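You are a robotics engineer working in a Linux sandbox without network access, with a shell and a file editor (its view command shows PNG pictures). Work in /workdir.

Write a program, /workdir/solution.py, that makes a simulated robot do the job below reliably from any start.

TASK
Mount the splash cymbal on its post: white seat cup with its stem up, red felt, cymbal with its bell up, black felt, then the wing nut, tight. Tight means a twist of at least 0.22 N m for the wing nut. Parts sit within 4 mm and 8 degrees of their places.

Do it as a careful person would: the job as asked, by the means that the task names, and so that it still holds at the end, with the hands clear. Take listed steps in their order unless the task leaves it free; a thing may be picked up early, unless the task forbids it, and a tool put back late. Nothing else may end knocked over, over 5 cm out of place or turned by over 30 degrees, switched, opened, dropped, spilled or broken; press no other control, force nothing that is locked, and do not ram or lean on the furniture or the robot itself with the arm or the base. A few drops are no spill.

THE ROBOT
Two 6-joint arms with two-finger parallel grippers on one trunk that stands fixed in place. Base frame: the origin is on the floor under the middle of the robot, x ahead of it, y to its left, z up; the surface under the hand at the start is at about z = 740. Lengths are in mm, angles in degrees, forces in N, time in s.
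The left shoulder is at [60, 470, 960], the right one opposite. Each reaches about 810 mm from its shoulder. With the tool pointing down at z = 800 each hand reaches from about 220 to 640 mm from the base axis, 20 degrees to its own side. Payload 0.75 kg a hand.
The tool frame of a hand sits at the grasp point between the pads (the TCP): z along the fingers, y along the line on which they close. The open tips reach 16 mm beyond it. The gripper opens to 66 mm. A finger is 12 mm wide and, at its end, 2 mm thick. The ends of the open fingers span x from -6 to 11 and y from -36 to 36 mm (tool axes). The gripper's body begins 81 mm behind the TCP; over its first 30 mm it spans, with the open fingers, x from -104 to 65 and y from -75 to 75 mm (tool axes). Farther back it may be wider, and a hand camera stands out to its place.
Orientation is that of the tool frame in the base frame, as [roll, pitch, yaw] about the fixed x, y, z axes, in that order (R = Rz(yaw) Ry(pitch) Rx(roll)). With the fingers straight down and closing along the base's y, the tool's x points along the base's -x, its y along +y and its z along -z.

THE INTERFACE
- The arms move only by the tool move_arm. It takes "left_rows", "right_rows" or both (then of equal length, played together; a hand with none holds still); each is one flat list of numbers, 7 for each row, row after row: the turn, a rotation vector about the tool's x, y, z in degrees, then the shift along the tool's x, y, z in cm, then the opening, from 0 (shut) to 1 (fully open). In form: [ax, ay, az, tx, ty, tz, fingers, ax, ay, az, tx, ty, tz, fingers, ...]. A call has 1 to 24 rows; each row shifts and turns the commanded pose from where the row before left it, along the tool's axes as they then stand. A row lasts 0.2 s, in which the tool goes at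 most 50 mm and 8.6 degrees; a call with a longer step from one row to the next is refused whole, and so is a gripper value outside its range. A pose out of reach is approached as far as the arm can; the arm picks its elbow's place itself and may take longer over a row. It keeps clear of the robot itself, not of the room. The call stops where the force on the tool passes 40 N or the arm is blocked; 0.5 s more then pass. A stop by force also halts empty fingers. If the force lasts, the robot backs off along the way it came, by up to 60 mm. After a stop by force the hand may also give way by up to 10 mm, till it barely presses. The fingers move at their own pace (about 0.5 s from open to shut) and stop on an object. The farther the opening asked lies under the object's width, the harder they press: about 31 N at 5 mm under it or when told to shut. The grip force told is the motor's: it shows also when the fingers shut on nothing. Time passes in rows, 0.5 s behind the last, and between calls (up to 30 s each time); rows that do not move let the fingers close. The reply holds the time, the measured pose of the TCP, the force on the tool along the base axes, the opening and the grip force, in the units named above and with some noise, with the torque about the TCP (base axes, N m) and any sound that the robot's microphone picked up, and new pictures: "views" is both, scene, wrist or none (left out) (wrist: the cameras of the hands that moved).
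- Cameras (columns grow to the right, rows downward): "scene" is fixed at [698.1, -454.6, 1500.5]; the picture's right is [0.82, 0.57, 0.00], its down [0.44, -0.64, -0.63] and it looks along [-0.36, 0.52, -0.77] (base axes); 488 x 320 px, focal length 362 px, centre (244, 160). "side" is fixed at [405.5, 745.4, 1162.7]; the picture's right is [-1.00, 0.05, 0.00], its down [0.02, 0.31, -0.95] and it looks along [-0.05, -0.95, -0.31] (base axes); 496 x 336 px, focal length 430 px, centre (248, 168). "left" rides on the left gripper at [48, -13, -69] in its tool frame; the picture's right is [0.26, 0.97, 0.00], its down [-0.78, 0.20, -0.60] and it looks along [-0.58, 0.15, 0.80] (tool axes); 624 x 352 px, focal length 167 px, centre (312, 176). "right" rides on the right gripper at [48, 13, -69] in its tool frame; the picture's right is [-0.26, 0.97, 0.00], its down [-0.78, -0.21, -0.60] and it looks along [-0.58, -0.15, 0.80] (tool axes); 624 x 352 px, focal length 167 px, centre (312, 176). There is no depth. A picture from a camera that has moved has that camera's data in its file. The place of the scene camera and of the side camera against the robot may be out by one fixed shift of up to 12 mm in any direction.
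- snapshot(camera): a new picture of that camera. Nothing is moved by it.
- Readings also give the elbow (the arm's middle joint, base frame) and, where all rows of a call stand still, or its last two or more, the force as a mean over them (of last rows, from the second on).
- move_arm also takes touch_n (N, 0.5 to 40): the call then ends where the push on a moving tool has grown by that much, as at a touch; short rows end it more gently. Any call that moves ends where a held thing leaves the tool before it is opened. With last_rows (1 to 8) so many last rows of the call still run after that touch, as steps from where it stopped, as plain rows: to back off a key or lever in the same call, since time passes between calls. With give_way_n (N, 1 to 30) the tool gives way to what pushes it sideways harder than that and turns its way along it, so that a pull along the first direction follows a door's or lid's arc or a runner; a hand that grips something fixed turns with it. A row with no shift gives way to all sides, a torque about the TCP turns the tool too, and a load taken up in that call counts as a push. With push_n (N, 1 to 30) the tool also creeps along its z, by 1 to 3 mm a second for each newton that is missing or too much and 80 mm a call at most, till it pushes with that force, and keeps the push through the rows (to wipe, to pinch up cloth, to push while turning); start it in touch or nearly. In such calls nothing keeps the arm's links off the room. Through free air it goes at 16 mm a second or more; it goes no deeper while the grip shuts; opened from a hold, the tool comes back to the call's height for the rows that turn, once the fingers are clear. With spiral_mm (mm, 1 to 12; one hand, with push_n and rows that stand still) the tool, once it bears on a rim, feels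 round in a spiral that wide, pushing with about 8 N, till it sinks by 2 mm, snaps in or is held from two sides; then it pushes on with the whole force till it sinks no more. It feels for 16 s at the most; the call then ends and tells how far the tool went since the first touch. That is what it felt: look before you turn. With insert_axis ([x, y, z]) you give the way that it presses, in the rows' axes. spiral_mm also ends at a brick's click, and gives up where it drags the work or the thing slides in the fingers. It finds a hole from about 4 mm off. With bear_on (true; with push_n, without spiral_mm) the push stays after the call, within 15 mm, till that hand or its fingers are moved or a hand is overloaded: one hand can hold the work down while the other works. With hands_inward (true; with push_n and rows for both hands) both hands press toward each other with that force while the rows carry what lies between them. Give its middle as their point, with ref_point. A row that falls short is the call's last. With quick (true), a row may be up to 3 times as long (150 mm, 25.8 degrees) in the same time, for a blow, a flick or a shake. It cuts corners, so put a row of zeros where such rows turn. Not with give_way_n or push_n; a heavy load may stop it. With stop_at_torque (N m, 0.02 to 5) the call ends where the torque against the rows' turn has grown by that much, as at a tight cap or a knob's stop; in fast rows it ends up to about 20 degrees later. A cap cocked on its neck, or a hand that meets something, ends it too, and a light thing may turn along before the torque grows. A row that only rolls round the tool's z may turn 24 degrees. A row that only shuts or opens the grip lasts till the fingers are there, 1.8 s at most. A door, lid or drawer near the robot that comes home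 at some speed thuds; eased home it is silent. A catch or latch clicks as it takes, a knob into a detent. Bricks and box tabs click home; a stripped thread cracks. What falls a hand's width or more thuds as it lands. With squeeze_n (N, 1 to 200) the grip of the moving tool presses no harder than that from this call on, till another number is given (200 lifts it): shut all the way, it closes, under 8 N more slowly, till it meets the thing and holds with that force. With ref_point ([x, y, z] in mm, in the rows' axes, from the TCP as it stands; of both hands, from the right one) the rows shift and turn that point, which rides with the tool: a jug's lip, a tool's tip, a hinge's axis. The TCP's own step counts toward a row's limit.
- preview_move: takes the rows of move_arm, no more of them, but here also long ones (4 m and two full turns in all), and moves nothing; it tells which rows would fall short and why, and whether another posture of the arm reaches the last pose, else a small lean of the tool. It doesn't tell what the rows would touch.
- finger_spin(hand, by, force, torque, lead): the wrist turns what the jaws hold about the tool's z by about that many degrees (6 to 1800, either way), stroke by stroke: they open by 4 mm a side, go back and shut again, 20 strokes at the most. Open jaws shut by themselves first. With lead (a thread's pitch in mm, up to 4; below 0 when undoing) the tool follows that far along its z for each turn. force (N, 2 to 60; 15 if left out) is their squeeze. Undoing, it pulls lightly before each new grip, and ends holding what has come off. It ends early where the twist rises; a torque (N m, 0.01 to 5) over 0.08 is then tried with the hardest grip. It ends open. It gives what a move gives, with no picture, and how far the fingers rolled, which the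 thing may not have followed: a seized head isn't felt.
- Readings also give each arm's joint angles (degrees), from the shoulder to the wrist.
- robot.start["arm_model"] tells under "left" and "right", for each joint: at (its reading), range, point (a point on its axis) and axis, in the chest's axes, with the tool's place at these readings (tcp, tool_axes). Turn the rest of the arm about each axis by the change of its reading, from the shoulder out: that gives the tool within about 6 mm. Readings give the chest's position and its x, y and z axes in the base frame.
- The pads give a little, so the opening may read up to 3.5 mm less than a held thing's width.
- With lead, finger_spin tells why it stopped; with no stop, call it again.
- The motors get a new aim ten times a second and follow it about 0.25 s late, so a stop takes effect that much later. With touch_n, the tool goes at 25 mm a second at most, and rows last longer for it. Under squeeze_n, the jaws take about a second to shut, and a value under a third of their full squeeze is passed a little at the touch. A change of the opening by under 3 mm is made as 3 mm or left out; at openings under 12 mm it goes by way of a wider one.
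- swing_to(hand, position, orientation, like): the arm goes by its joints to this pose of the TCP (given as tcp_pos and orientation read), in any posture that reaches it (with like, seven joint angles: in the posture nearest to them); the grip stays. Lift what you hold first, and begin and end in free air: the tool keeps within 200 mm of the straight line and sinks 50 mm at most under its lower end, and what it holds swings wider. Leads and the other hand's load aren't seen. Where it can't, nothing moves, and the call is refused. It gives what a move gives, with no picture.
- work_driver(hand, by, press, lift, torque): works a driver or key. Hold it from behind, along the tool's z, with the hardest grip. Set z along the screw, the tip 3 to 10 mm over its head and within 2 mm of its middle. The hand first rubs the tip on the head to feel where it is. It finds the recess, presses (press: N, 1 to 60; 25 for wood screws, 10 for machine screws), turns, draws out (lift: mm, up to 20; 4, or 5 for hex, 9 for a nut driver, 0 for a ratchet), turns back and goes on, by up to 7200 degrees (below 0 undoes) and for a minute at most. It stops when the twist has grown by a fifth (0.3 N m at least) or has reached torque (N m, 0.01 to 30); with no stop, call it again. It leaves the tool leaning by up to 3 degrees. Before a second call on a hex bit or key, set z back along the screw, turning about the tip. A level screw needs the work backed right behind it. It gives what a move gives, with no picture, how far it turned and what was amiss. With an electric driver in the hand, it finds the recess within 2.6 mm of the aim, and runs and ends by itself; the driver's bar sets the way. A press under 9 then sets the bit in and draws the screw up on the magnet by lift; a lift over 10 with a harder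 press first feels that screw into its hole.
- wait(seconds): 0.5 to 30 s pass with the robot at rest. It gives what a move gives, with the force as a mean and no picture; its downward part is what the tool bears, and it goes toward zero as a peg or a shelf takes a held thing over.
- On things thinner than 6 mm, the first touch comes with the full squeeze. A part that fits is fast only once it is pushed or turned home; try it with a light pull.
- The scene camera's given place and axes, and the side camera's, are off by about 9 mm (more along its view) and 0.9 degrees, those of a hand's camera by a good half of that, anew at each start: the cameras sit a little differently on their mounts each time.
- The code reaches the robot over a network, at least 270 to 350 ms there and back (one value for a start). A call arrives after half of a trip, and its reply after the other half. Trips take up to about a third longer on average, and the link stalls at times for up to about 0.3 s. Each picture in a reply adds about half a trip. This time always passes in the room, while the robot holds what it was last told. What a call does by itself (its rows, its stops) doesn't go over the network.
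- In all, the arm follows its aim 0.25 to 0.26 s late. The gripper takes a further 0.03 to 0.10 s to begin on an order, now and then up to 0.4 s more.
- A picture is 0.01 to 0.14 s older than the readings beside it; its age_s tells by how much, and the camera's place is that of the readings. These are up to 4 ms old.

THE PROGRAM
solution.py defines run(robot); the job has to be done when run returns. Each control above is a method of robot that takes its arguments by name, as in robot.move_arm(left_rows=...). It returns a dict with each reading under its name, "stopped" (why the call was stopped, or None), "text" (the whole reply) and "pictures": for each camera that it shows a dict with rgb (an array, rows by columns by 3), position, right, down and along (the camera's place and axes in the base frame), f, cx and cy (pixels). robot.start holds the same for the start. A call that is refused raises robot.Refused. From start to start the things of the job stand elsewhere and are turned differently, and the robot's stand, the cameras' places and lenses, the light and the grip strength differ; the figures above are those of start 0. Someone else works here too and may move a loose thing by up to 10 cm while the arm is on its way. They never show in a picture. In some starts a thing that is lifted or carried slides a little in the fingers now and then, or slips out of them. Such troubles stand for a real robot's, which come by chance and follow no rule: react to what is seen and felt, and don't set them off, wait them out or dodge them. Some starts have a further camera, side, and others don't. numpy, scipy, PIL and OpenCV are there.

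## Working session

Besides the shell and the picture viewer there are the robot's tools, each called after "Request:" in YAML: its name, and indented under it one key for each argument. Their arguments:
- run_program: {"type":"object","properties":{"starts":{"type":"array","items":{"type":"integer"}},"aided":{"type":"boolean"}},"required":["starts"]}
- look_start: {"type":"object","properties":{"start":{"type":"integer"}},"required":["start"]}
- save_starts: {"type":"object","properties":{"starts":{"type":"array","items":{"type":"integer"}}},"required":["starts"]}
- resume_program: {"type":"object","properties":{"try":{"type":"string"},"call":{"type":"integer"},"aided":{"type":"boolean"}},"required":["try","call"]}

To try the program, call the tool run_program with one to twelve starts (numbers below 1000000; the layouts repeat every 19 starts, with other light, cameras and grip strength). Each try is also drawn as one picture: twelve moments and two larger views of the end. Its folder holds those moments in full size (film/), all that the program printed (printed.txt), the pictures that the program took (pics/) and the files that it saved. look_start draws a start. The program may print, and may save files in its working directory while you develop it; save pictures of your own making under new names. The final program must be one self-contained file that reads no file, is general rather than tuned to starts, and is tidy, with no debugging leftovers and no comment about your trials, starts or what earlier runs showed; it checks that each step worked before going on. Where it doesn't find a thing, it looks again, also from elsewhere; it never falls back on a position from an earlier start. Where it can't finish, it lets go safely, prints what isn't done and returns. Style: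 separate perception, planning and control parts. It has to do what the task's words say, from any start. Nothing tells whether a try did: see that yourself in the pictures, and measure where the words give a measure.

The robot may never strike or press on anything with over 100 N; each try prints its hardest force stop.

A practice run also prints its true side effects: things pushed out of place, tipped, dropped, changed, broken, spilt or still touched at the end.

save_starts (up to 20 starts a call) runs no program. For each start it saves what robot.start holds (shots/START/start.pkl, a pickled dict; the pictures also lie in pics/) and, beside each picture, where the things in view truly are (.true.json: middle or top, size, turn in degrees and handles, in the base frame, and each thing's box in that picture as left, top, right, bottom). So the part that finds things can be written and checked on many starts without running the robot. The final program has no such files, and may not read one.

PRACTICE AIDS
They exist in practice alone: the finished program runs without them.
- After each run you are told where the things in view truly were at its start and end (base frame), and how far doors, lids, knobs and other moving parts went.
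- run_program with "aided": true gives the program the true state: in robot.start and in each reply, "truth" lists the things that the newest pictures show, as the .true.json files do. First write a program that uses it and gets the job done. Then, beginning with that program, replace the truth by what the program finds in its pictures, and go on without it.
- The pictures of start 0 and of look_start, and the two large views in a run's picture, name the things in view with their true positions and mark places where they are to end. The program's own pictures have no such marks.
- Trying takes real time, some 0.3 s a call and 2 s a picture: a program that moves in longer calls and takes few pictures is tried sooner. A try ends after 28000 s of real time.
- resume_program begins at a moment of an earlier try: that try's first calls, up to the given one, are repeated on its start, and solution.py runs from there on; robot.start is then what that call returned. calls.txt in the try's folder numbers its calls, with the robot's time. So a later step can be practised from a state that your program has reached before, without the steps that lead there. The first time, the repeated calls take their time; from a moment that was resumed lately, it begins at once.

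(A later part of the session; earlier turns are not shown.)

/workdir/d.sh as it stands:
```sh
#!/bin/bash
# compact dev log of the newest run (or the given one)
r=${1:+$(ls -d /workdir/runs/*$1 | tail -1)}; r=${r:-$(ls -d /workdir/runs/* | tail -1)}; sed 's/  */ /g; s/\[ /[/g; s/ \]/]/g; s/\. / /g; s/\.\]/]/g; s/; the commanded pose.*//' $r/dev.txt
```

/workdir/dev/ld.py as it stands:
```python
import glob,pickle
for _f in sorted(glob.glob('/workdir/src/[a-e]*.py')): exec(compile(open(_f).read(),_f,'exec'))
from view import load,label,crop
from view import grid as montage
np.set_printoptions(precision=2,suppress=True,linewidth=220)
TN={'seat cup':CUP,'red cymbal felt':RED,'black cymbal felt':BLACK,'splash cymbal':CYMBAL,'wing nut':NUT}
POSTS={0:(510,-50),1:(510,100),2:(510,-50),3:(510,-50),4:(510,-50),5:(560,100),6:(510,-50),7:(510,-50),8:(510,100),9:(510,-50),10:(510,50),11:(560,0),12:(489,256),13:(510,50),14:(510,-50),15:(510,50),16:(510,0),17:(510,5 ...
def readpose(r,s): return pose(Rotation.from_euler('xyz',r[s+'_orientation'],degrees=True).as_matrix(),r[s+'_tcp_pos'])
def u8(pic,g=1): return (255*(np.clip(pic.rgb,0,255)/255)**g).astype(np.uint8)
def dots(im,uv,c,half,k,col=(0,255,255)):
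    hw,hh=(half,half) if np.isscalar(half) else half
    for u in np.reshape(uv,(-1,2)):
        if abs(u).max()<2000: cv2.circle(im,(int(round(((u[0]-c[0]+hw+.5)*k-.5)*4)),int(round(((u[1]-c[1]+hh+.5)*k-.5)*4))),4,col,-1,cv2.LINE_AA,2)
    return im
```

Request:
run_program:
  starts: [7,8,9,11]
  aided: true

```text
start 7: the program ran to its end; ended at 995 s after 406 calls; force stops 0; side effects: none; picture: runs/042_start7/film.png
truly, at the start (base frame, mm): seat cup middle [303.0, -231.0, 756.0], turned -98.0 degrees; red cymbal felt middle [585.0, -128.0, 746.0], turned -28.0 degrees; splash cymbal middle [435.0, 131.0, 794.0], turned -124.0 degrees; black cymbal felt middle [386.0, -86.0, 746.0], turned 70.0 degrees; wing nut middle [365.0, -226.0, 750.0], turned 172.0 degrees; cymbal rest middle [435.0, 131.0, 775.0], turned -124.0 degrees; brass base plate middle [450.0, -465.0, 761.0], turned -90.0 degrees; amplifier leaflet middle [696.0, 170.0, 873.0], turned 90.0 degrees; pickup cover middle [555.0, -465.0, 748.0], turned -93.0 degrees
truly, at the end (base frame, mm): seat cup middle [510.0, -50.0, 826.0], turned -172.0 degrees; red cymbal felt middle [510.0, -50.0, 824.0], turned 21.0 degrees; splash cymbal middle [510.0, -49.0, 822.0], turned -59.0 degrees; black cymbal felt middle [511.0, -50.0, 838.0], turned -63.0 degrees; wing nut middle [510.0, -50.0, 856.0], turned 108.0 degrees; brass base plate middle [450.0, -465.0, 761.0], turned -90.0 degrees; white spacer middle [430.0, -605.0, 747.0], turned -90.0 degrees; pickup cover middle [555.0, -465.0, 748.0], turned -93.0 degrees

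start 8: the program ran to its end; ended at 1047 s after 442 calls; force stops 1, the hardest at 40 N; side effects: none; picture: runs/042_start8/film.png
truly, at the start (base frame, mm): seat cup middle [599.0, 33.0, 756.0], turned -119.0 degrees; red cymbal felt middle [504.0, -110.0, 746.0], turned 108.0 degrees; splash cymbal middle [430.0, 313.0, 794.0], turned -126.0 degrees; black cymbal felt middle [537.0, 188.0, 746.0], turned -50.0 degrees; wing nut middle [396.0, 138.0, 750.0], turned 88.0 degrees; cymbal rest middle [430.0, 313.0, 775.0], turned -126.0 degrees; brass base plate middle [450.0, -315.0, 761.0], turned -90.0 degrees; amplifier leaflet middle [696.0, 320.0, 873.0], turned 90.0 degrees
truly, at the end (base frame, mm): seat cup middle [510.0, 99.0, 826.0], turned -180.0 degrees; red cymbal felt middle [510.0, 100.0, 824.0], turned 99.0 degrees; splash cymbal middle [510.0, 100.0, 822.0], turned 150.0 degrees; black cymbal felt middle [510.0, 100.0, 838.0], turned 6.0 degrees; wing nut middle [510.0, 100.0, 856.0], turned -128.0 degrees; white spacer middle [430.0, -455.0, 747.0], turned -90.0 degrees; cymbal rest middle [430.0, 313.0, 775.0], turned -126.0 degrees; brass base plate middle [450.0, -315.0, 761.0], turned -90.0 degrees; pickup cover middle [555.0, -315.0, 748.0], turned -93.0 degrees
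truly, parts that move: teal tape mailer tuck flap turns from 90 (shut) to 0 (open) degrees: -0 at the start, -0 to -0 on the way, -0 at the end; teal tape mailer lid turns from 90 (shut) to 0 (open) degrees: -0 at the start, -0 to -0 on the way, -0 at the end
cymbal: it is no longer where it was; trying again

start 9: the program ran to its end; ended at 991 s after 418 calls; force stops 2, the hardest at 46 N; side effects: none; picture: runs/042_start9/film.png
truly, at the start (base frame, mm): seat cup middle [475.0, -286.0, 756.0], turned -122.0 degrees; red cymbal felt middle [363.0, -40.0, 746.0], turned 60.0 degrees; splash cymbal middle [436.0, 119.0, 794.0], turned -103.0 degrees; black cymbal felt middle [424.0, -45.0, 746.0], turned 175.0 degrees; wing nut middle [469.0, -143.0, 750.0], turned -148.0 degrees; cymbal rest middle [436.0, 119.0, 775.0], turned -103.0 degrees; brass base plate middle [450.0, -465.0, 761.0], turned -90.0 degrees; pickup cover middle [555.0, -465.0, 748.0], turned -93.0 degrees; pickup leaflet middle [724.0, -380.0, 873.0], turned -90.0 degrees; amplifier leaflet middle [696.0, 170.0, 873.0], turned 90.0 degrees
truly, at the end (base frame, mm): seat cup middle [510.0, -49.0, 826.0], turned -111.0 degrees; red cymbal felt middle [510.0, -50.0, 824.0], turned 15.0 degrees; splash cymbal middle [510.0, -50.0, 822.0], turned -100.0 degrees; black cymbal felt middle [511.0, -50.0, 838.0], turned -80.0 degrees; wing nut middle [510.0, -50.0, 856.0], turned 8.0 degrees; brass base plate middle [450.0, -465.0, 761.0], turned -90.0 degrees; white spacer middle [430.0, -605.0, 747.0], turned -90.0 degrees; pickup cover middle [555.0, -465.0, 748.0], turned -93.0 degrees

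start 11: the program ran to its end; ended at 375 s after 233 calls; force stops 0; side effects: none; picture: runs/042_start11/film.png
truly, at the start (base frame, mm): seat cup middle [425.0, -221.0, 756.0], turned 179.0 degrees; red cymbal felt middle [416.0, -61.0, 746.0], turned -175.0 degrees; splash cymbal middle [538.0, 202.0, 794.0], turned -84.0 degrees; black cymbal felt middle [429.0, -151.0, 746.0], turned -163.0 degrees; wing nut middle [494.0, 73.0, 750.0], turned -152.0 degrees; cymbal rest middle [538.0, 202.0, 775.0], turned -84.0 degrees
truly, at the end (base frame, mm): seat cup middle [425.0, -221.0, 756.0], turned 179.0 degrees; red cymbal felt middle [416.0, -61.0, 746.0], turned -175.0 degrees; splash cymbal middle [538.0, 202.0, 794.0], turned -84.0 degrees; black cymbal felt middle [429.0, -151.0, 746.0], turned -163.0 degrees; wing nut middle [501.0, 48.0, 751.0], turned 86.0 degrees; brass base plate middle [500.0, -415.0, 761.0], turned -90.0 degrees
wing nut: stopped in row 7 (left hand): the held thing left the tool; the commanded pose is now the measured one; trying again
wing nut: the grip missed; trying again
wing nut: it lies where no hand can take it; trying again
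wing nut: it lies where no hand can take it; trying again
wing nut: a swing was refused; trying again
wing nut: a swing was refused; trying again
wing nut: a swing was refused; trying again
wing nut: a swing was refused; trying again
wing nut: a swing was refused; trying again
wing nut: a swing was refused; trying again
Stopped: the wing nut could not be handled. Not done: seat cup not mounted, red felt not mounted, cymbal not mounted, black felt not mounted, wing nut not mounted, wing nut not tight.
```

```bash
cd /workdir; ./d.sh 042_start11 | grep -vE " look " | cut -c1-190 | head -90
```

```text
#26 find post [552.5 18.6 742.3] y0 t0 
#26 find cymbal [543.7 220.6 793.7] y0 t0 true [538 202 794] y-84 t0 z44
#26 find red felt [422.9 -37 746] y0 t0 true [416 -61 746] y-175 t0 z0
#26 find black felt [445.4 -156.8 746] y-0 t0 true [429 -151 746] y-163 t0 z0
#26 find seat cup [436.9 -235.4 756] y0 t0 true [425 -221 756] y179 t0 z0
#26 find wing nut [501.2 74.7 750.5] y-158 t90 true [494 73 750] y-152 t90 z0
#30 match wing nut [0.29, 0.62] [502.2 74.9 750.5] y-153 t90 true [494 73 750] y-152 t90 z0
#30 PLAN cymbal left 90 -50 -50 3
#30 PLAN cymbal left 90 -50 -50 3
#30 STEP wing nut make_ready
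#30 PLAN wing nut left 16 w13 t36 h27 at [508 63.8] -> (array([365.7, -11.7]), 'lie') t36 h-20
#33 match wing nut [0.44] [501.7 74.9 750.5] y-151 t90 true [494 73 750] y-152 t90 z0
#35 match wing nut [0.59] [502.1 74.6 750.5] y-152 t90 true [494 73 750] y-152 t90 z0
#37 match wing nut [0.59] [502.8 75.4 750.5] y-151 t90 true [494 73 750] y-152 t90 z0
#37 settle [-0.9 -1.1 0.6] [-0.9 -1.1 0.6]
#38 move l contact [499.8 69 764.9] miss [-0.1 0.2 0.1 -1.3 0.8 0] F [-4.9 5.8 1.7]
#39 grip 13.6
#41 hand wing nut 0.58 d [0 1.7 -3.3 -0 0.3 -0.5] [500.1 76.1 788.3] y-148 t92 true [492 74 789] y-151 t90 z38 op 13.6
#42 ! move_arm stopped in row 7 (left hand): the held thing left the tool
#42 PRINT wing nut: stopped in row 7 (left hand): the held thing left the tool
#44 move l [490 75 914] miss [0.5 0.4 -0.2 -0.3 0.4 -5.9] F [-0.2 1 -2.4]
#49 match wing nut [0.17, 0.3] [509.2 80.2 750.5] y-42 t90 true [513 66 751] y103 t90 z-7
#49 find wing nut False true [513 66 751] y103 t90 z-7
#52 find wing nut [521.1 67.1 750.5] y117 t90 true [513 66 751] y103 t90 z-7
#55 match wing nut [0.35, 0.49] [521.2 68.9 750.5] y107 t90 true [513 66 751] y103 t90 z-7
#55 PLAN wing nut left 16 w45.5 t36 h17 at [509.2 65.3] -> (array([385 , 87.5]), 'lie') t36 h-90
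#58 match wing nut [0.24] [520.9 68.6 750.5] y114 t90 true [513 66 751] y103 t90 z-7
#60 match wing nut [0.31] [520.1 69.9 750.5] y113 t90 true [513 66 751] y103 t90 z-7
#62 match wing nut [0.29] [521 71.3 750.5] y114 t90 true [513 66 751] y103 t90 z-7
#62 settle [-0.8 -1.2 -1.1] [-0.8 -1.2 -1.1]
#63 move l contact [525.3 72.1 762.4] miss [-0.5 -0.1 0 0.6 -0.9 1.1] F [-5.3 6.8 1.9]
#64 grip 7.9
#65 PRINT wing nut: the grip missed; trying again
#71 match wing nut [0.25, 0.21] [513.2 68.8 752.5] y64 t0 true [501 48 751] y86 t90 z-7
#71 find wing nut False true [501 48 751] y86 t90 z-7
#74 find wing nut [508.3 50.4 750.5] y77 t90 true [501 48 751] y86 t90 z-7
#77 match wing nut [0.32, 0.39] [508.4 49.9 750.5] y78 t90 true [501 48 751] y86 t90 z-7
#77 find wing nut False true [501 48 751] y86 t90 z-7
#77 route 3
#82 find wing nut [208.8 -105.2 750.5] y174 t90 true [501 48 751] y86 t90 z-7
#85 match wing nut [0.44, 0.34] [213.7 -116.8 752.5] y93 t0 true [501 48 751] y86 t90 z-7
#85 find wing nut [196.8 -115.5 750.5] y-88 t90 true [501 48 751] y86 t90 z-7
#85 route 3
#90 match wing nut [0.33, 0.32] [210.9 -114.1 752.5] y74 t0 true [501 48 751] y86 t90 z-7
#90 find wing nut [205.1 -83.5 750.5] y178 t90 true [501 48 751] y86 t90 z-7
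#93 match wing nut [0.37, 0.39] [217 -74.5 750.5] y-80 t90 true [501 48 751] y86 t90 z-7
#93 find wing nut False true [501 48 751] y86 t90 z-7
#97 find wing nut [202.6 388.9 750.5] y91 t90 true [501 48 751] y86 t90 z-7
#101 match wing nut [0.33, 0.38] [192.1 403.2 750.5] y-101 t90 true [501 48 751] y86 t90 z-7
#101 find wing nut [216.8 324.6 752.5] y94 t0 true [501 48 751] y86 t90 z-7
#104 match wing nut [0.37, 0.3] [216 310.3 752.5] y81 t0 true [501 48 751] y86 t90 z-7
#104 find wing nut [211.9 364.8 752.5] y68 t0 true [501 48 751] y86 t90 z-7
#107 match wing nut [0.41, 0.24] [196.7 362.2 752.5] y72 t0 true [501 48 751] y86 t90 z-7
#107 find wing nut False true [501 48 751] y86 t90 z-7
#110 find wing nut False true [501 48 751] y86 t90 z-7
#114 find wing nut [213.2 197.2 750.5] y175 t90 true [501 48 751] y86 t90 z-7
#118 match wing nut [0.1, 0.3] [207.7 198.8 750.5] y-128 t90 true [501 48 751] y86 t90 z-7
#118 find wing nut [504.3 62.7 750.5] y78 t90 true [501 48 751] y86 t90 z-7
#121 match wing nut [0.31, 0.36] [507.8 49.8 750.5] y80 t90 true [501 48 751] y86 t90 z-7
#121 find wing nut [506.6 72.8 750.5] y-110 t90 true [501 48 751] y86 t90 z-7
#124 match wing nut [0.3, 0.2] [514.1 68.3 752.5] y58 t0 true [501 48 751] y86 t90 z-7
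#124 find wing nut [185.2 72.1 750.5] y-89 t90 true [501 48 751] y86 t90 z-7
#127 match wing nut [0.35, 0.54] [167.7 66.1 750.5] y34 t90 true [501 48 751] y86 t90 z-7
#127 PLAN wing nut left 1040 w13 t0 h-83 at [160.7 76.5] -> (array([367.8, 12.3]), 'lie') t0 h92
#127 PRINT wing nut: it lies where no hand can take it; trying again
#133 match wing nut [0.2, 0.19] [183.9 49.4 752.5] y89 t0 true [501 48 751] y86 t90 z-7
#133 find wing nut False true [501 48 751] y86 t90 z-7
#136 find wing nut [242.2 -174.7 752.5] y91 t0 true [501 48 751] y86 t90 z-7
#136 route 3
#141 match wing nut [0.1, 0.15] [224.6 -184.3 750.5] y173 t90 true [501 48 751] y86 t90 z-7
#141 find wing nut [242 -266.9 752.5] y88 t0 true [501 48 751] y86 t90 z-7
#145 match wing nut [0.02, 0.03] [234.9 -270.4 750.5] y-70 t90 true [501 48 751] y86 t90 z-7
#145 find wing nut False true [501 48 751] y86 t90 z-7
#149 find wing nut [187.3 25.9 750.5] y142 t90 true [501 48 751] y86 t90 z-7
#149 REFUSED swing_to it found no way there; nothing moved
#150 REFUSED swing_to it found no way there; nothing moved
#151 REFUSED swing_to it found no way there; nothing moved
#155 match wing nut [0.4, 0.3] [187.3 10.1 752.5] y80 t0 true [501 48 751] y86 t90 z-7
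#155 find wing nut [187.4 12.1 750.5] y140 t90 true [501 48 751] y86 t90 z-7
#158 match wing nut [0.22, 0.52] [172 18.7 750.5] y159 t90 true [501 48 751] y86 t90 z-7
#158 PLAN wing nut left 1015 w13 t0 h86 at [167.4 7] -> (array([367.8, 12.3]), 'lie') t0 h92
#158 PRINT wing nut: it lies where no hand can take it; trying again
#164 match wing nut [0.2, 0.28] [184.8 2.4 750.5] y-159 t90 true [501 48 751] y86 t90 z-7
#164 find wing nut False true [501 48 751] y86 t90 z-7
#167 find wing nut [240.6 336.2 752.5] y91 t0 true [501 48 751] y86 t90 z-7
#170 match wing nut [0.04, 0.02] [240.6 332.6 752.5] y70 t0 true [501 48 751] y86 t90 z-7
#170 find wing nut [233.8 -5.6 750.5] y-142 t90 true [501 48 751] y86 t90 z-7
#173 match wing nut [0.04, 0.03] [223.2 -5.6 752.5] y10 t0 true [501 48 751] y86 t90 z-7
#173 find wing nut [239.1 -328.7 752.5] y90 t0 true [501 48 751] y86 t90 z-7
#177 match wing nut [0.03, 0.03] [231.9 -323.4 750.5] y-160 t90 true [501 48 751] y86 t90 z-7
```

```bash
cd /workdir; for s in 7 8 9; do echo == $s; ./d.sh 042_start$s | grep -E "PLAN|PRINT|REFUSED|force|stroke" | cut -c1-150; done
```

```text
== 7
#30 PLAN cymbal right 90 50 50 3
#30 PLAN cymbal right -90 70 60 3
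#30 PLAN wing nut right 7 w45.5 t26 h-101 at [370.2 -239.5] -> (array([310 , -272.2]), 'up') t54 h90
#43 REFUSED swing_to it found no way there; nothing moved
#44 REFUSED swing_to it found no way there; nothing moved
#44 REFUSED swing_to it found no way there; nothing moved
#54 PLAN wing nut right 0 w20 t16 h-171 at [310.5 -276.5] -> post t16 h20
#54 PLAN black felt right 0 w33 t22 h0 at [393.5 -86] -> post t22 h10
#54 PLAN seat cup right 6 w37 t8 h100 at [310.7 -232.2] -> (array([310., 0]), 'up') t8 h0
#76 PLAN seat cup right 0 w37 t16 h90 at [311.9 1.3] -> post t16 h20
#90 REFUSED swing_to it found no way there; nothing moved
#91 REFUSED swing_to it found no way there; nothing moved
#109 PLAN red felt right 3 w33 t28 h30 at [593.4 -127.9] -> post t28 h0
#145 PLAN cymbal right 90 50 60 3
#145 PLAN cymbal right -90 70 60 3
#178 PLAN black felt right 0 w33 t22 h0 at [393.4 -86.3] -> post t22 h10
#203 PLAN wing nut right 0 w20 t16 h-176 at [310 -275.7] -> post t16 h20
#226 PLAN forks [('right', 16, 42)]
#239 stroke r False from 31 79:-0.00 126:-0.04 155:-0.07 off [-3.2 0.8 -9]
#250 stroke r False from -51 -3:-0.05 45:0.03 93:-0.05 140:-0.14 155:-0.04 off [-3.5 0.8 -6.8]
#262 stroke r False from -50 -2:-0.04 46:-0.03 93:-0.13 136:-0.05! 154:-0.08 off [-3.2 5.2 -3.8]
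#275 stroke r False from -55 -7:-0.05 41:-0.09 88:-0.10 136:-0.14 148:-0.01! 154:-0.02 off [-2.6 -2.1 -7.1]
#286 stroke r False from -48 -1:-0.04 47:-0.02 95:-0.01 143:-0.10 156:-0.01 off [-5.7 -0.8 -9.5]
#297 stroke r False from -42 6:-0.01 53:-0.06 101:-0.02 149:-0.03 155:-0.04 off [-2.7 -3 -8.1]
#308 stroke r False from -49 -2:-0.06 47:-0.05 94:-0.09 143:-0.06 155:-0.04 off [-4.2 1.7 -7.4]
#319 stroke r False from -45 2:-0.06 50:-0.13 99:-0.03 146:-0.07 155:-0.02 off [-1.4 -1.1 -6.9]
#330 stroke r False from -53 -5:0.03 43:-0.10 90:-0.11 139:-0.03 155:-0.06 off [-5 0.4 -6.9]
#341 stroke r False from -48 -0:-0.03 47:-0.13 96:-0.09 144:-0.04 155:-0.01 off [-1 -0.4 -6.2]
#352 stroke r False from -54 -7:-0.08 41:-0.07 89:-0.10 138:-0.05 155:-0.03 off [-4.5 1 -8.5]
#363 stroke r False from -47 1:-0.02 49:-0.00 97:-0.10 145:-0.04 155:-0.10 off [-2 -1.1 -6.8]
#374 stroke r False from -58 -11:-0.12 37:-0.12 85:-0.07 133:-0.09 155:-0.04 off [-4.3 2 -4.9]
#385 stroke r False from -50 -3:-0.07 45:-0.18 93:-0.10 141:-0.08 154:-0.21 off [-2 -2.6 -6.8]
#396 stroke r True from -57 -31:-0.21! -20:-0.13! -20:-0.09! off [2.2 6.5 -0.5]
== 8
#33 PLAN cymbal left 90 -55 -40 3
#33 PLAN cymbal left 90 -55 -40 3
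#33 PLAN wing nut left 11 w45.5 t36 h-4 at [390.2 140.5] -> (array([385 , -47.5]), 'lie') t36 h-90
#55 PLAN wing nut right 6 w45.5 t34 h90 at [385.3 -46] -> (array([355 , -2.2]), 'up') t46 h90
#78 PLAN wing nut left 0 w20 t15 h2 at [356.6 4] -> post t15 h-40
#78 PLAN black felt left 8 w33 t16 h40 at [546.7 190.4] -> (array([370., 195]), 'up') t16 h50
#100 PLAN black felt left 0 w33 t15 h-0 at [368 196.4] -> post t15 h-40
#100 PLAN seat cup right 15 w11 t54 h40 at [609.7 33.7] -> post t54 h70
#133 PLAN red felt right 2 w33 t49 h-20 at [511.5 -112.1] -> post t49 h60
#167 PLAN cymbal left 90 -55 -50 7
#167 PLAN cymbal left 90 -55 -45 4
#177 PRINT cymbal: it is no longer where it was; trying again
#191 PLAN cymbal left 90 -55 -50 7
#191 PLAN cymbal left 90 -55 -45 3
#225 PLAN black felt left 0 w33 t15 h-0 at [366.9 194.1] -> post t15 h-40
#250 PLAN wing nut left 0 w20 t15 h0 at [355 2.9] -> post t15 h-40
#274 PLAN forks [('left', 14, -39)]
#288 stroke l False from 11 59:-0.04 107:-0.04 155:-0.09 155:-0.05 off [1.4 0.8 -5.1]
#299 stroke l False from -53 -6:-0.01 43:-0.04 91:-0.09 139:-0.00 155:-0.06 off [-0.5 0.7 -7.3]
#310 stroke l False from -52 -4:-0.03 44:-0.05 92:-0.06 140:-0.03 155:-0.03 off [2.4 0.6 -6.4]
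#320 stroke l False from -50 -2:-0.03 45:-0.05 93:-0.09 141:-0.17 off [-0.2 -0.5 -5.8]
#331 stroke l False from -75 -28:-0.07 20:-0.02 68:-0.06 116:-0.02 155:-0.08 off [2.6 0.6 -5.8]
#344 stroke l False from -50 -2:-0.02 46:-0.02 94:-0.02 141:-0.14 146:0.04! 154:-0.04 off [5.1 0.8 -2.6]
#357 stroke l False from -59 -12:-0.06 36:-0.05 84:-0.10 131:-0.09 152:-0.02! 154:-0.04 off [0.1 -0 -7.4]
#367 ! move_arm stopped in row 4 (left hand): the force on the tool passed its limit at 40 N (the readings
#368 stroke l False from -50 -3:-0.06 45:-0.04 93:-0.07 141:-0.05 155:-0.04 off [2.1 -0.6 -4]
#379 stroke l False from -54 -7:-0.08 41:-0.08 89:-0.06 137:-0.10 156:-0.07 off [-2.3 -0.2 -9.9]
#390 stroke l False from -52 -5:-0.05 43:-0.03 91:-0.10 139:-0.01 155:-0.01 off [3.9 0.5 -0.4]
#401 stroke l False from -56 -9:-0.07 39:-0.03 87:-0.05 135:-0.06 155:-0.04 off [0 0.2 -2.5]
#414 stroke l False from -58 -12:-0.08 37:-0.04 85:-0.05 100:0.00! 139:-0.04 155:-0.04 off [-0.9 -1.3 -3.1]
#423 stroke l False from -56 -9:-0.08 39:-0.08 87:-0.09 off [0.4 -1.2 0.1]
#437 stroke l True from -121 -74:-0.10 -26:-0.11 22:-0.11 71:-0.09 118:-0.08 132:-0.14! 134:-0.28! off [1.2 -1.6 0.8]
== 9
#32 PLAN cymbal right -90 60 60 3
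#32 PLAN cymbal right -90 70 65 3
#32 PLAN wing nut right 11 w45.5 t36 h120 at [476.3 -152.7] -> (array([373.3, -205.7]), 'lie') t36 h-20
#47 REFUSED swing_to it found no way there; nothing moved
#59 PLAN wing nut right 6 w45.5 t26 h158 at [374 -206] -> (array([384.6, -207.9]), 'up') t54 h-80
#81 PLAN wing nut right 0 w20 t16 h-172 at [385.2 -210.1] -> post t16 h20
#81 PLAN black felt right 5 w33 t8 h-50 at [424.3 -44.7] -> (array([490., -195]), 'up') t8 h0
#102 PLAN black felt right 0 w33 t16 h60 at [489.3 -194.7] -> post t16 h20
#102 PLAN seat cup right 0 w37 t15 h-80 at [477 -286.2] -> post t15 h40
#125 PLAN red felt right 0 w33 t15 h0 at [362.4 -39.2] -> post t15 h40
#160 PLAN cymbal left 90 -75 -35 5
#160 PLAN cymbal right -90 70 65 3
#195 PLAN black felt right 0 w33 t16 h60 at [489 -194.4] -> post t16 h20
#208 REFUSED swing_to it found no way there; nothing moved
#209 REFUSED swing_to it found no way there; nothing moved
#221 PLAN wing nut right 0 w20 t16 h-173 at [384.7 -210.1] -> post t16 h20
#245 PLAN forks [('right', 14, 43), ('left', 31, -49)]
#258 stroke r False from 35 82:0.00 130:-0.06 155:-0.04 off [-1.6 -1.2 -7.2]
#271 stroke r False from -51 -3:-0.06 45:-0.04 93:-0.04 105:-0.06! 144:-0.04 155:-0.04 off [-1.2 -0.8 -7.1]
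#282 stroke r False from -50 -3:-0.04 45:-0.06 93:-0.02 141:-0.03 155:-0.07 off [1.4 -3.5 -10.3]
#293 stroke r False from -51 -4:-0.03 44:-0.02 92:-0.03 140:-0.13 156:-0.03 off [-2.1 -0.7 -9.5]
#299 ! move_arm stopped in row 14 (right hand): the force on the tool passed its limit at 40 N (the readin
#301 ! move_arm stopped in row 24 (right hand): the force on the tool passed its limit at 46 N (the readin
#307 stroke r False from -45 3:0.01 25:0.03! 60:0.03! 100:-0.04 148:-0.07 155:0.04 off [-0.8 0.2 -5.5]
#318 stroke r False from -54 -7:-0.06 41:-0.14 89:-0.10 137:-0.03 155:-0.02 off [-0.8 -0.1 -6.4]
#329 stroke r False from -51 -4:-0.06 44:-0.07 92:-0.06 140:-0.07 155:-0.05 off [0.1 0.4 -7.4]
#340 stroke r False from -54 -7:-0.02 41:-0.08 89:-0.07 137:-0.05 155:-0.09 off [-1.7 0.2 -14.9]
#351 stroke r False from -51 -4:-0.12 44:-0.18 92:-0.12 140:-0.07 155:-0.05 off [-0.2 0.4 -5.9]
#362 stroke r False from -53 -6:-0.07 42:-0.05 90:-0.03 138:-0.05 155:-0.04 off [-1.4 -1.8 -15.3]
#373 stroke r False from -52 -5:-0.02 43:-0.01 91:-0.05 139:-0.01 155:-0.00 off [-2 -0.7 -14.9]
#384 stroke r False from -51 -4:-0.03 44:-0.09 92:-0.09 140:-0.06 155:0.01 off [-0.5 -1.5 -14.5]
#395 stroke r False from -52 -4:-0.04 44:-0.07 92:-0.09 139:-0.12 154:-0.26 off [-0.8 -2.7 -14.4]
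#410 stroke r True from -60 -13:-0.15 35:-0.11 82:-0.35 84:0.17! 90:0.07! 90:0.13! off [-9.5 3.1 -12.3]
```

```bash
cd /workdir; cat src/b1_shapes.py; sed -n 1,250p src/b3_world.py
```

```text
# ======================================================================================
# Perception: the shapes of the things
# ======================================================================================

POST, REST = "post", "cymbal rest"
PARTS = CUP, RED, CYMBAL, BLACK, NUT = "seat cup", "red felt", "cymbal", "black felt", "wing nut"
FELTS = (RED, BLACK)
FELT_WIDTH = 37.4
ROD_TOP = 118.0
HOLE = Z * 19.5
# Heights of the undersides over the table: of the cymbal on its rest, and of the parts on the post.
ON_REST = 44.0
SEATS = {CUP: 70.0, RED: 77.6, CYMBAL: 71.8, BLACK: 92.0, NUT: 103.5}


class Shape:
    """A thing of convex pieces, with its origin in the middle of its underside and z along its hole.

    The outlines of the pieces and the closed lines show as edges; plain pieces only hide things.
    cue names the colour that sets the thing off from the table; without one, edges alone count.
    """

    def __init__(self, cue, pieces, lines=(), plain=()):
        self.cue, self.pieces, self.lines = cue, pieces, list(lines)
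        self.solids = [np.unique(ConvexHull(piece).equations.round(3), axis=0) for piece in (*pieces, *plain)]
        self.columns = [(norm(piece[:, :2]).max(), piece[:, 2].max()) for piece in (*pieces, *plain)]
        self.corners = np.vstack([*pieces, *plain])
        self.radius, self.height = np.max(self.columns, axis=0)
        self.middle = Z * np.vstack(pieces)[:, 2].max() / 2

    def blocks(self, starts, ends):
        """Which of the straight ways from starts to ends pass through the thing."""
        blocked = np.zeros(len(starts), bool)
        for planes in self.solids:
            a, b = (points @ planes[:, :3].T + planes[:, 3] + 0.15 for points in (starts, ends))
            cut = a / np.where(a == b, 1e-9, a - b)
            enter = np.where(a > 0, np.where(b < 0, cut, 2), 0).max(1)
            blocked |= enter < np.where((a <= 0) & (b > 0), cut, 1).min(1)
        return blocked

    def contains(self, points):
        return np.any([(points @ planes[:, :3].T + planes[:, 3] < 0.4).all(1) for planes in self.solids], axis=0)

    def outline(self, eye, up):
        """The edge points seen from the eye, their tangents, and which of them bound the thing.

        Chrome mirrors the table in its sides, so only the edges of its upper faces count.
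        """
        sight = unit(self.middle - eye)
        right = unit(np.cross(sight, Z + 0.01 * X))
        loops = []
        for piece in self.pieces:
            seen = (piece - eye) @ np.c_[right, np.cross(sight, right), sight]
            flat = (500 * seen[:, :2] / np.maximum(seen[:, 2:], 1)).astype(np.float32)
            loops.append(piece[cv2.convexHull(flat, clockwise=True, returnPoints=False)[:, 0]])
        edges = [along_loop(loop, 1.6 + self.radius / 40) for loop in loops + self.lines]
        points, tangents = (np.vstack(part) for part in zip(*edges))
        outer = np.arange(len(points)) < sum(len(edge[0]) for edge in edges[:len(loops)])
        visible = ~self.blocks(points, eye[None])
        if self.cue == "chrome":
            visible &= ~self.contains(points + 3 * up)
        bounding = outer & ~self.blocks(points, 2 * points - eye)
        return points[visible], tangents[visible], bounding[visible]

    def resting(self, tip):
        """The thing's pose when it is tipped about x and lies with its middle over the origin."""
        R = rot(X * tip)
        return pose(R, np.r_[-(R @ self.middle)[:2], -(self.corners @ R[2]).min()])


def lathe(*profile):
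    return np.vstack([ring(radius, z, 120 if radius > 35 else 48) for radius, z in profile])


def cylinder(radius, foot, top):
    return lathe((radius, foot), (radius, top))


def felt_shape(cue, width=FELT_WIDTH):
    """A felt, pressed to an oval of this width along y."""
    squash = np.array([1, width / FELT_WIDTH, 1])
    return Shape(cue, [cylinder(FELT_WIDTH / 2, 0, 12) * squash], [ring(6.8, z) * squash for z in (0, 12)])


def nut_shape(cue):
    wing = np.array([(10.3, 0, 3), (20, 0, 8.5), (23.5, 0, 20), (22, 0, 24.5), (17, 0, 25), (14.5, 0, 24), (10, 0, 14)])
    faces = [[wing * [side, 1, 1] + Y * y for y in (-2.5, 2.5)] for side in (1, -1)]
    return Shape(cue, [cylinder(10.5, 0, 14), *map(np.vstack, faces)],
                 [*faces[0], *faces[1], *(ring(radius, z) for radius in (4, 10.5) for z in (0, 14))])


SHAPES = {
    POST: Shape("dark", [cylinder(41.9, 0, 4.7)],
                plain=[cylinder(15, 4.7, 21), cylinder(12.5, 21, 69.9), cylinder(4.2, 70, ROD_TOP)]),
    REST: Shape(None, [cylinder(40, 0, 15)], plain=[cylinder(17, 15, 62), cylinder(5, 62, 70)]),
    CUP: Shape("white", [cylinder(20, 0, 7.4), lathe((5.8, 7.4), (5.8, 30.5), (4.8, 32))], [ring(4.1, 32)]),
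    RED: felt_shape("red"),
    BLACK: felt_shape("dark"),
    CYMBAL: Shape("gold", [lathe((76, 0), (76, 1), (32, 9.5)), lathe((32, 9.5), (25, 17.5), (20, 19.5))],
                  [ring(6.7, 19.5)]),
    NUT: nut_shape("chrome"),
}
NUT_FROM_NEAR = nut_shape(None)
# The angle by which a part is tipped when it lies on its side.
TIPPED = {CUP: 121, RED: 90, BLACK: 90, NUT: 90}


def upright(T):
    return T[2, 2] > 0.9


def attitudes(name, fallen):
    """The poses in which a thing may rest with its middle over the table's origin."""
    shape = SHAPES[name]
    turned = lambda tip, angles: [pose(rot(Z * angle), Z * TABLE) @ shape.resting(tip) for angle in angles]
    if name == NUT:
        return turned(90, range(0, 360, 10)) + turned(0, range(0, 180, 10))
    if name == CYMBAL:
        return [shift(Z * (TABLE + height)) for height in (ON_REST, 0)[:1 + fallen]]
    return turned(0, [0]) + (turned(TIPPED[name], range(0, 360, 12)) if fallen and name != POST else [])


# ======================================================================================
# Perception: where the hands and the things truly are
# ======================================================================================

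# The least likeness at which a thing counts as recognised, and at which nothing else could pass for it.
RECOGNISED = {POST: 0.6, CYMBAL: 0.5, RED: 0.65, BLACK: 0.7, CUP: 0.5, NUT: 0.33}
CERTAIN = {**RECOGNISED, NUT: 0.48}


class World:
    """A Kalman filter for the errors of each arm's readings and the places (x, y) of the things.

    An arm's errors are: joint offsets (6), sag under gravity (4), the pose of its foot (6), the
    pose of its fingers (6), and a small remainder (6) that changes as the arm moves.
    """

    ARM_SPREAD = np.r_[0.7, 1, 1, 1.8, 1.8, 2.2, [0.2] * 4, 0.5, 0.5, 0.3, 6, 6, 5,
                       0.6, 0.6, 1.5, 1.5, 1.5, 1.5, [0.15] * 3, [0.5] * 3]
    REMAINDER = slice(22, 28)

    def __init__(self, kinematics):
        count = len(self.ARM_SPREAD)
        self.kinematics = kinematics
        self.slots = {side: np.arange(count) + count * i for i, side in enumerate(SIDES)}
        self.slots.update({name: np.arange(2) + 2 * count + 2 * i for i, name in enumerate(SHAPES)})
        self.state = np.zeros(2 * count + 2 * len(SHAPES))
        self.covariance = np.diag(np.r_[self.ARM_SPREAD, self.ARM_SPREAD, np.ones(2 * len(SHAPES))] ** 2)
        self.attitudes = {}
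        self.on_post = set()
        self.last_look = {}

    # ---- the things

    def put(self, name, T, spread):
        """Note that a thing rests at about pose T, whatever was known of it before."""
        slot = self.slots[name]
        self.state[slot] = T[:2, 3]
        self.covariance[slot, :] = self.covariance[:, slot] = 0
        self.covariance[slot, slot] = spread ** 2
        self.attitudes[name] = pose(T[:3, :3], Z * T[2, 3])
        self.on_post.discard(name)

    def tie(self, name, base, attitude, play):
        """Note that a thing is centred on another, within the play."""
        slot, other = self.slots[name], self.slots[base]
        self.state[slot] = self.state[other]
        self.covariance[slot, :] = self.covariance[other, :]
        self.covariance[:, slot] = self.covariance[:, other]
        self.covariance[slot, slot] += play ** 2
        self.attitudes[name] = attitude

    def stack(self, name, T):
        self.tie(name, POST, pose(T[:3, :3], Z * T[2, 3]), 0.3 if name in (CUP, NUT) else 0.8)
        self.on_post.add(name)

    def forget(self, name):
        self.attitudes.pop(name, None)
        self.on_post.discard(name)

    def place(self, name, state=None):
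        return shift([*(self.state if state is None else state)[self.slots[name]], 0]) @ self.attitudes[name]

    def middle(self, name):
        return apply(self.place(name), SHAPES[name].middle)

    def things(self, without=(), state=None):
        return [(SHAPES[name], self.place(name, state)) for name in self.attitudes if name not in without]

    def is_landmark(self, name):
        """Round things that stand level are followed by the filter; others are matched one by one."""
        return self.attitudes[name][2, 2] > 0.9999 and name not in (NUT, REST)

    def find(self, name, views, places, fallen=False):
        """Search the views for a thing and note the place that they agree on most."""
        matches = [search(self.aim(view), name, places, self.things([name, REST][:1 + (name == CYMBAL)]), fallen)
                   for view in views]
        matches = [match for match in matches if match and match.score > RECOGNISED[name]]
        if matches:
            middles = np.array([apply(match.pose, SHAPES[name].middle) for match in matches])
            weights = np.array([match.score - 0.7 * RECOGNISED[name] for match in matches]) ** 2
            support = (norm(middles[:, None] - middles) < 40) @ weights
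            self.put(name, matches[np.argmax(support + weights)].pose, 20)
        return bool(matches)

    def match(self, name, view, poses, reach):
        """The best match in a near view for a thing within reach of one of the poses; None if out of view."""
        bare, fingers = view.close_up()
        others = fingers + self.things([name, REST][:1 + (name == CYMBAL)])
        groups = [[T for T in poses if upright(T) == standing] for standing in (True, False)]
        return best_of(rest_match(bare, name, group, reach, others) for group in groups if group)

    # ---- the arms

    def _model(self, side, read, q, errors):
        """The fingers' true pose, and its step (as in nudge) for each of the errors."""
        _, points, axes = self.kinematics[side].chain(q)
        torques = self.kinematics[side].gravity(q)
        offsets = errors[:6] + np.r_[0, errors[6:10] * torques, 0]
        T = shift(errors[13:16]) @ turn_about(points[0], errors[10:13])
        for point, axis, offset in zip(points, axes, offsets):
            T = T @ turn_about(point, axis * offset)
        T = nudge(T @ read @ pose(rot(errors[16:19]), errors[19:22]), errors[self.REMAINDER])
        turns = lambda point, axis: np.c_[axis, np.radians(np.cross(axis, T[:3, 3] - point))].T
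        joints, slides = turns(points, axes), np.eye(6)[:, 3:]
        return T, np.hstack([joints, joints[:, 1:5] * torques, turns(points[0], np.eye(3)), slides,
                             np.kron(np.eye(2), T[:3, :3]), np.eye(6)])

    def true_pose(self, side, read, q):
        return self._model(side, read, q, self.state[self.slots[side]])[0]

    def reading_for(self, side, goal, q):
        """The joint angles near q that the arm reads when its fingers truly are at goal."""
        arm, read = self.kinematics[side], goal
        for _ in range(4):
            q = arm.inverse(read, q)
            read = read @ inv(self.true_pose(side, read, q)) @ goal
        return arm.inverse(read, q)

    def joint_offsets(self, side):
        return self.state[self.slots[side][:6]]

    def nominal(self, side, goals):
        """The goals as a flawless arm would have to reach them, by the errors of foot and fingers."""
        errors = self.state[self.slots[side]]
        foot = shift(errors[13:16]) @ turn_about(self.kinematics[side].points[0], errors[10:13])
        return inv(foot) @ goals @ inv(pose(rot(errors[16:19]), errors[19:22]))

    # ---- learning from pictures

    def aim(self, view, state=None):
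        """Give the view the best known pose of its camera."""
        errors = (self.state if state is None else state)[self.slots[view.side]]
        view.pose = self._model(view.side, view.read, view.q, errors)[0] @ view.mount
        return view

    def _let_remainder_change(self, view):
        step = gap(self.last_look.get(view.side, view.read), view.read)
        kept = np.exp(-0.02 - norm(step[:3]) / 30 - norm(step[3:]) / 120)
        slot = self.slots[view.side][self.REMAINDER]
        self.state[slot] *= kept
        self.covariance[slot, :] *= kept
        self.covariance[:, slot] *= kept
        self.covariance[slot, slot] += (1 - kept ** 2) * self.ARM_SPREAD[self.REMAINDER] ** 2
        self.last_look[view.side] = view.read

    def _linearise(self, view, state, marks):
        """Residuals and Jacobian of marks: (name, points on it, pixels found, normals)."""
        tool, by_error = self._model(view.side, view.read, view.q, state[self.slots[view.side]])
        residuals, rows = [], []
        for name, offsets, found, normals in marks:
            points = self.place(name, state)[:3, 3] + offsets
            miss = lambda T: ((view.project(points, T @ view.mount) - found) * normals).sum(1)
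            residuals.append(miss(tool))
            by_step = np.transpose([miss(nudge(tool, 0.01 * s)) - residuals[-1] for s in np.eye(6)]) / 0.01
            rows.append(np.zeros((len(points), len(state))))
            rows[-1][:, self.slots[view.side]] = by_step @ by_error
            rows[-1][:, self.slots[name]] = -by_step[:, 3:5]
        return np.concatenate(residuals), np.vstack(rows)

    def _outline(self, view, name, state):
        return view.outline(SHAPES[name], self.place(name, state), self.things([name], state))

    def _spot(self, view, name):
        """Search for a thing's outline around its expected place; None if too little is in view."""
        points, tangents, bounding, share = self._outline(view, name, self.state)
        points, tangents = points[bounding], tangents[bounding]
        if len(points) < 24 or share < 0.25 or norm(np.ptp(view.project(points), axis=0)) < 14:
            return None
        middle = np.tile(points.mean(0), (2, 1))
        offsets = middle - self.place(name)[:3, 3]
        jacobian = self._linearise(view, self.state, [(name, offsets, 0, np.eye(2))])[1]
        reach = np.clip(3 * np.sqrt(np.trace(jacobian @ self.covariance @ jacobian.T)), 3, 36)
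        pixels, normals = view.normals(points, tangents)
        shifts = grid(reach, 1, np.eye(2))
        width = 1.8 + 0.01 * min(reach, 15) * np.sqrt(norm(np.ptp(pixels, axis=0)))
        moved = pixels + shifts[:, None]
        scores = (view.contrast(SHAPES[name].cue, moved, normals, width) * view.shows(moved)).mean(1)
        return scores.max(), (name, offsets, view.project(middle) + shifts[np.argmax(scores)], np.eye(2))

    def _trace(self, view, name, state, reach):
        """The edges found along a thing's outline as a mark, and the share that lies close to it."""
        points, tangents = self._outline(view, name, state)[:2]
        if len(points) < 12:
            return 0.0, None
        pixels, normals = view.normals(points, tangents)
        found, good = view.trace(pixels, normals, reach)
        mark = name, points[good] - self.place(name, state)[:3, 3], found[good], normals[good]
        return np.mean(good & (norm(found - pixels) < max(0.8, reach - 1))), mark

    def observe(self, view):
        """Learn from a view. Returns, for each landmark that should show, whether it is there."""
        self._let_remainder_change(view)
        spots = {name: self._spot(self.aim(view), name) for name in self.attitudes if self.is_landmark(name)}
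        there = {name: spot[0] > 0.5 for name, spot in spots.items() if spot}
        marks = [spots[name][1] for name in there if there[name]]
        information, state = np.linalg.inv(self.covariance), self.state.copy()
        for scale in (20, 6, 3) if marks else ():
            state += robust_step(*self._linearise(view, state, marks), scale, 1.0, information, state - self.state)[0]
        for reach in (3, 2, 1.5):
            traces = {name: self._trace(self.aim(view, state), name, state, reach) for name, *_ in marks}
            there.update({name: share > (0.2 if reach > 1.5 else 0.45) for name, (share, _) in traces.items()})
            marks = [mark for name, (_, mark) in traces.items() if there[name]]
            for _ in range(2 if marks else 0):
                residual, jacobian = self._linearise(view, state, marks)
                step, hessian = robust_step(residual, jacobian, reach / 3, 0.7, information, state - self.state)
                state += step
        if marks:
            self.state, self.covariance = state, np.linalg.inv(hessian)
        self.aim(view)
        return there


# ======================================================================================
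# Perception: the room over the table
# ======================================================================================

class HeightMap:
    """How high things other than the known ones may stand: what is seen against bare table is empty."""

    CELL, TALL, ROBOT_FRONT, ROBOT_PLATE = 6.0, 280.0, 270.0, 95.0
    CORNER = np.array([120.0, -720.0, TABLE])

    def __init__(self):
        self.cells = self.CORNER + self.CELL * np.moveaxis(np.mgrid[:115, :240, :1][..., 0], 0, -1)
        self.heights = np.where(self.cells[..., 0] < self.ROBOT_FRONT, self.ROBOT_PLATE, self.TALL)
        self.carve([], [])

    def carve(self, views, things):
        for view in views:
            table = bare_table(view, things)
            for height in np.r_[0:60:6, 60:self.TALL:20]:
                points = self.cells + Z * height
                pixels, steep = view.project(points), unit(view.pose[:3, 3] - points)[..., 2] > 0.67
                empty = steep & view.shows(pixels) & (sample(table, pixels, cv2.INTER_NEAREST) > 0)
                self.heights[empty] = np.minimum(self.heights[empty], height)
        for shape, T in things:
            self.heights[norm((self.cells - apply(T, shape.middle))[..., :2]) < 1.2 * shape.radius + 12] = 0
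        levels = np.arange(1, self.TALL / self.CELL + 12) * self.CELL
        self.distances = (distance_transform_edt(levels > self.heights[..., None]) - 0.5) * self.CELL

    def clearance(self, points):
        index = np.clip(np.round((points - self.CORNER) / self.CELL - Z), 0, np.array(self.distances.shape) - 1)
        return self.distances[tuple(np.moveaxis(index.astype(int), -1, 0))]

    def table_places(self):
        """Places (x, y) on or beside the bare table, between the robot's shoulders."""
        near = cv2.dilate((self.heights == 0).astype(np.uint8), np.ones((9, 9))) > 0
        return self.cells[near & (self.cells[..., 0] < 700) & (abs(self.cells[..., 1]) < 440)][:, :2]
```

```bash
cd /workdir/dev; cat lv.py; python lv.py 042_start11 "[41,49,55,62,71,77]" 
```

```text
from ld import *
def views(run):
    L=load(run); out=[]
    for e in L['views']:
        rgb=cv2.imdecode(e['jpg'],1)[...,::-1]
        P=e['pose']; d=dict(rgb=rgb,f=e['f'],cx=e['centre'][0]+.5,cy=e['centre'][1]+.5,position=P[:3,3],right=P[:3,0],down=P[:3,1],along=P[:3,2])
        v=View(d,e['side'],e['read'],e['q'],e['opening'],e['mount']); v.e=e; out.append(v)
    return L,out
if __name__=='__main__':
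    import sys
    run=sorted(glob.glob('/workdir/runs/*'+sys.argv[1]))[-1].split('/')[-1]; L,V=views(run); ims=[]
    ns=eval(sys.argv[2]); half=int(sys.argv[3]) if len(sys.argv)>3 else 0
    for v in V:
        if v.e['n'] in ns:
            fits=v.e['fits']; c=v.project(apply(fits[-1][1],SHAPES[fits[-1][0]].middle)) if fits and half else v.project(apply(v.tool,TIP)) if half else v.centre
            h=half or (312,176); k=200/half if half else 1
            im=crop(u8(v,0.8),c,h,k); bare,fg=v.close_up()
            for n,T in fits: dots(im,v.project(bare.outline(NUT_FROM_NEAR if n==NUT else SHAPES[n],T,fg).points),c,h,k)
            ims.append(label(im,v.e['n']))
    montage(ims,min(len(ims),4 if half else 3))
```

```bash
cd /workdir/dev; python lv.py 042_start11 "[37,41,49,55,58,62,71,77]" 60
```

```text
(no output)
```

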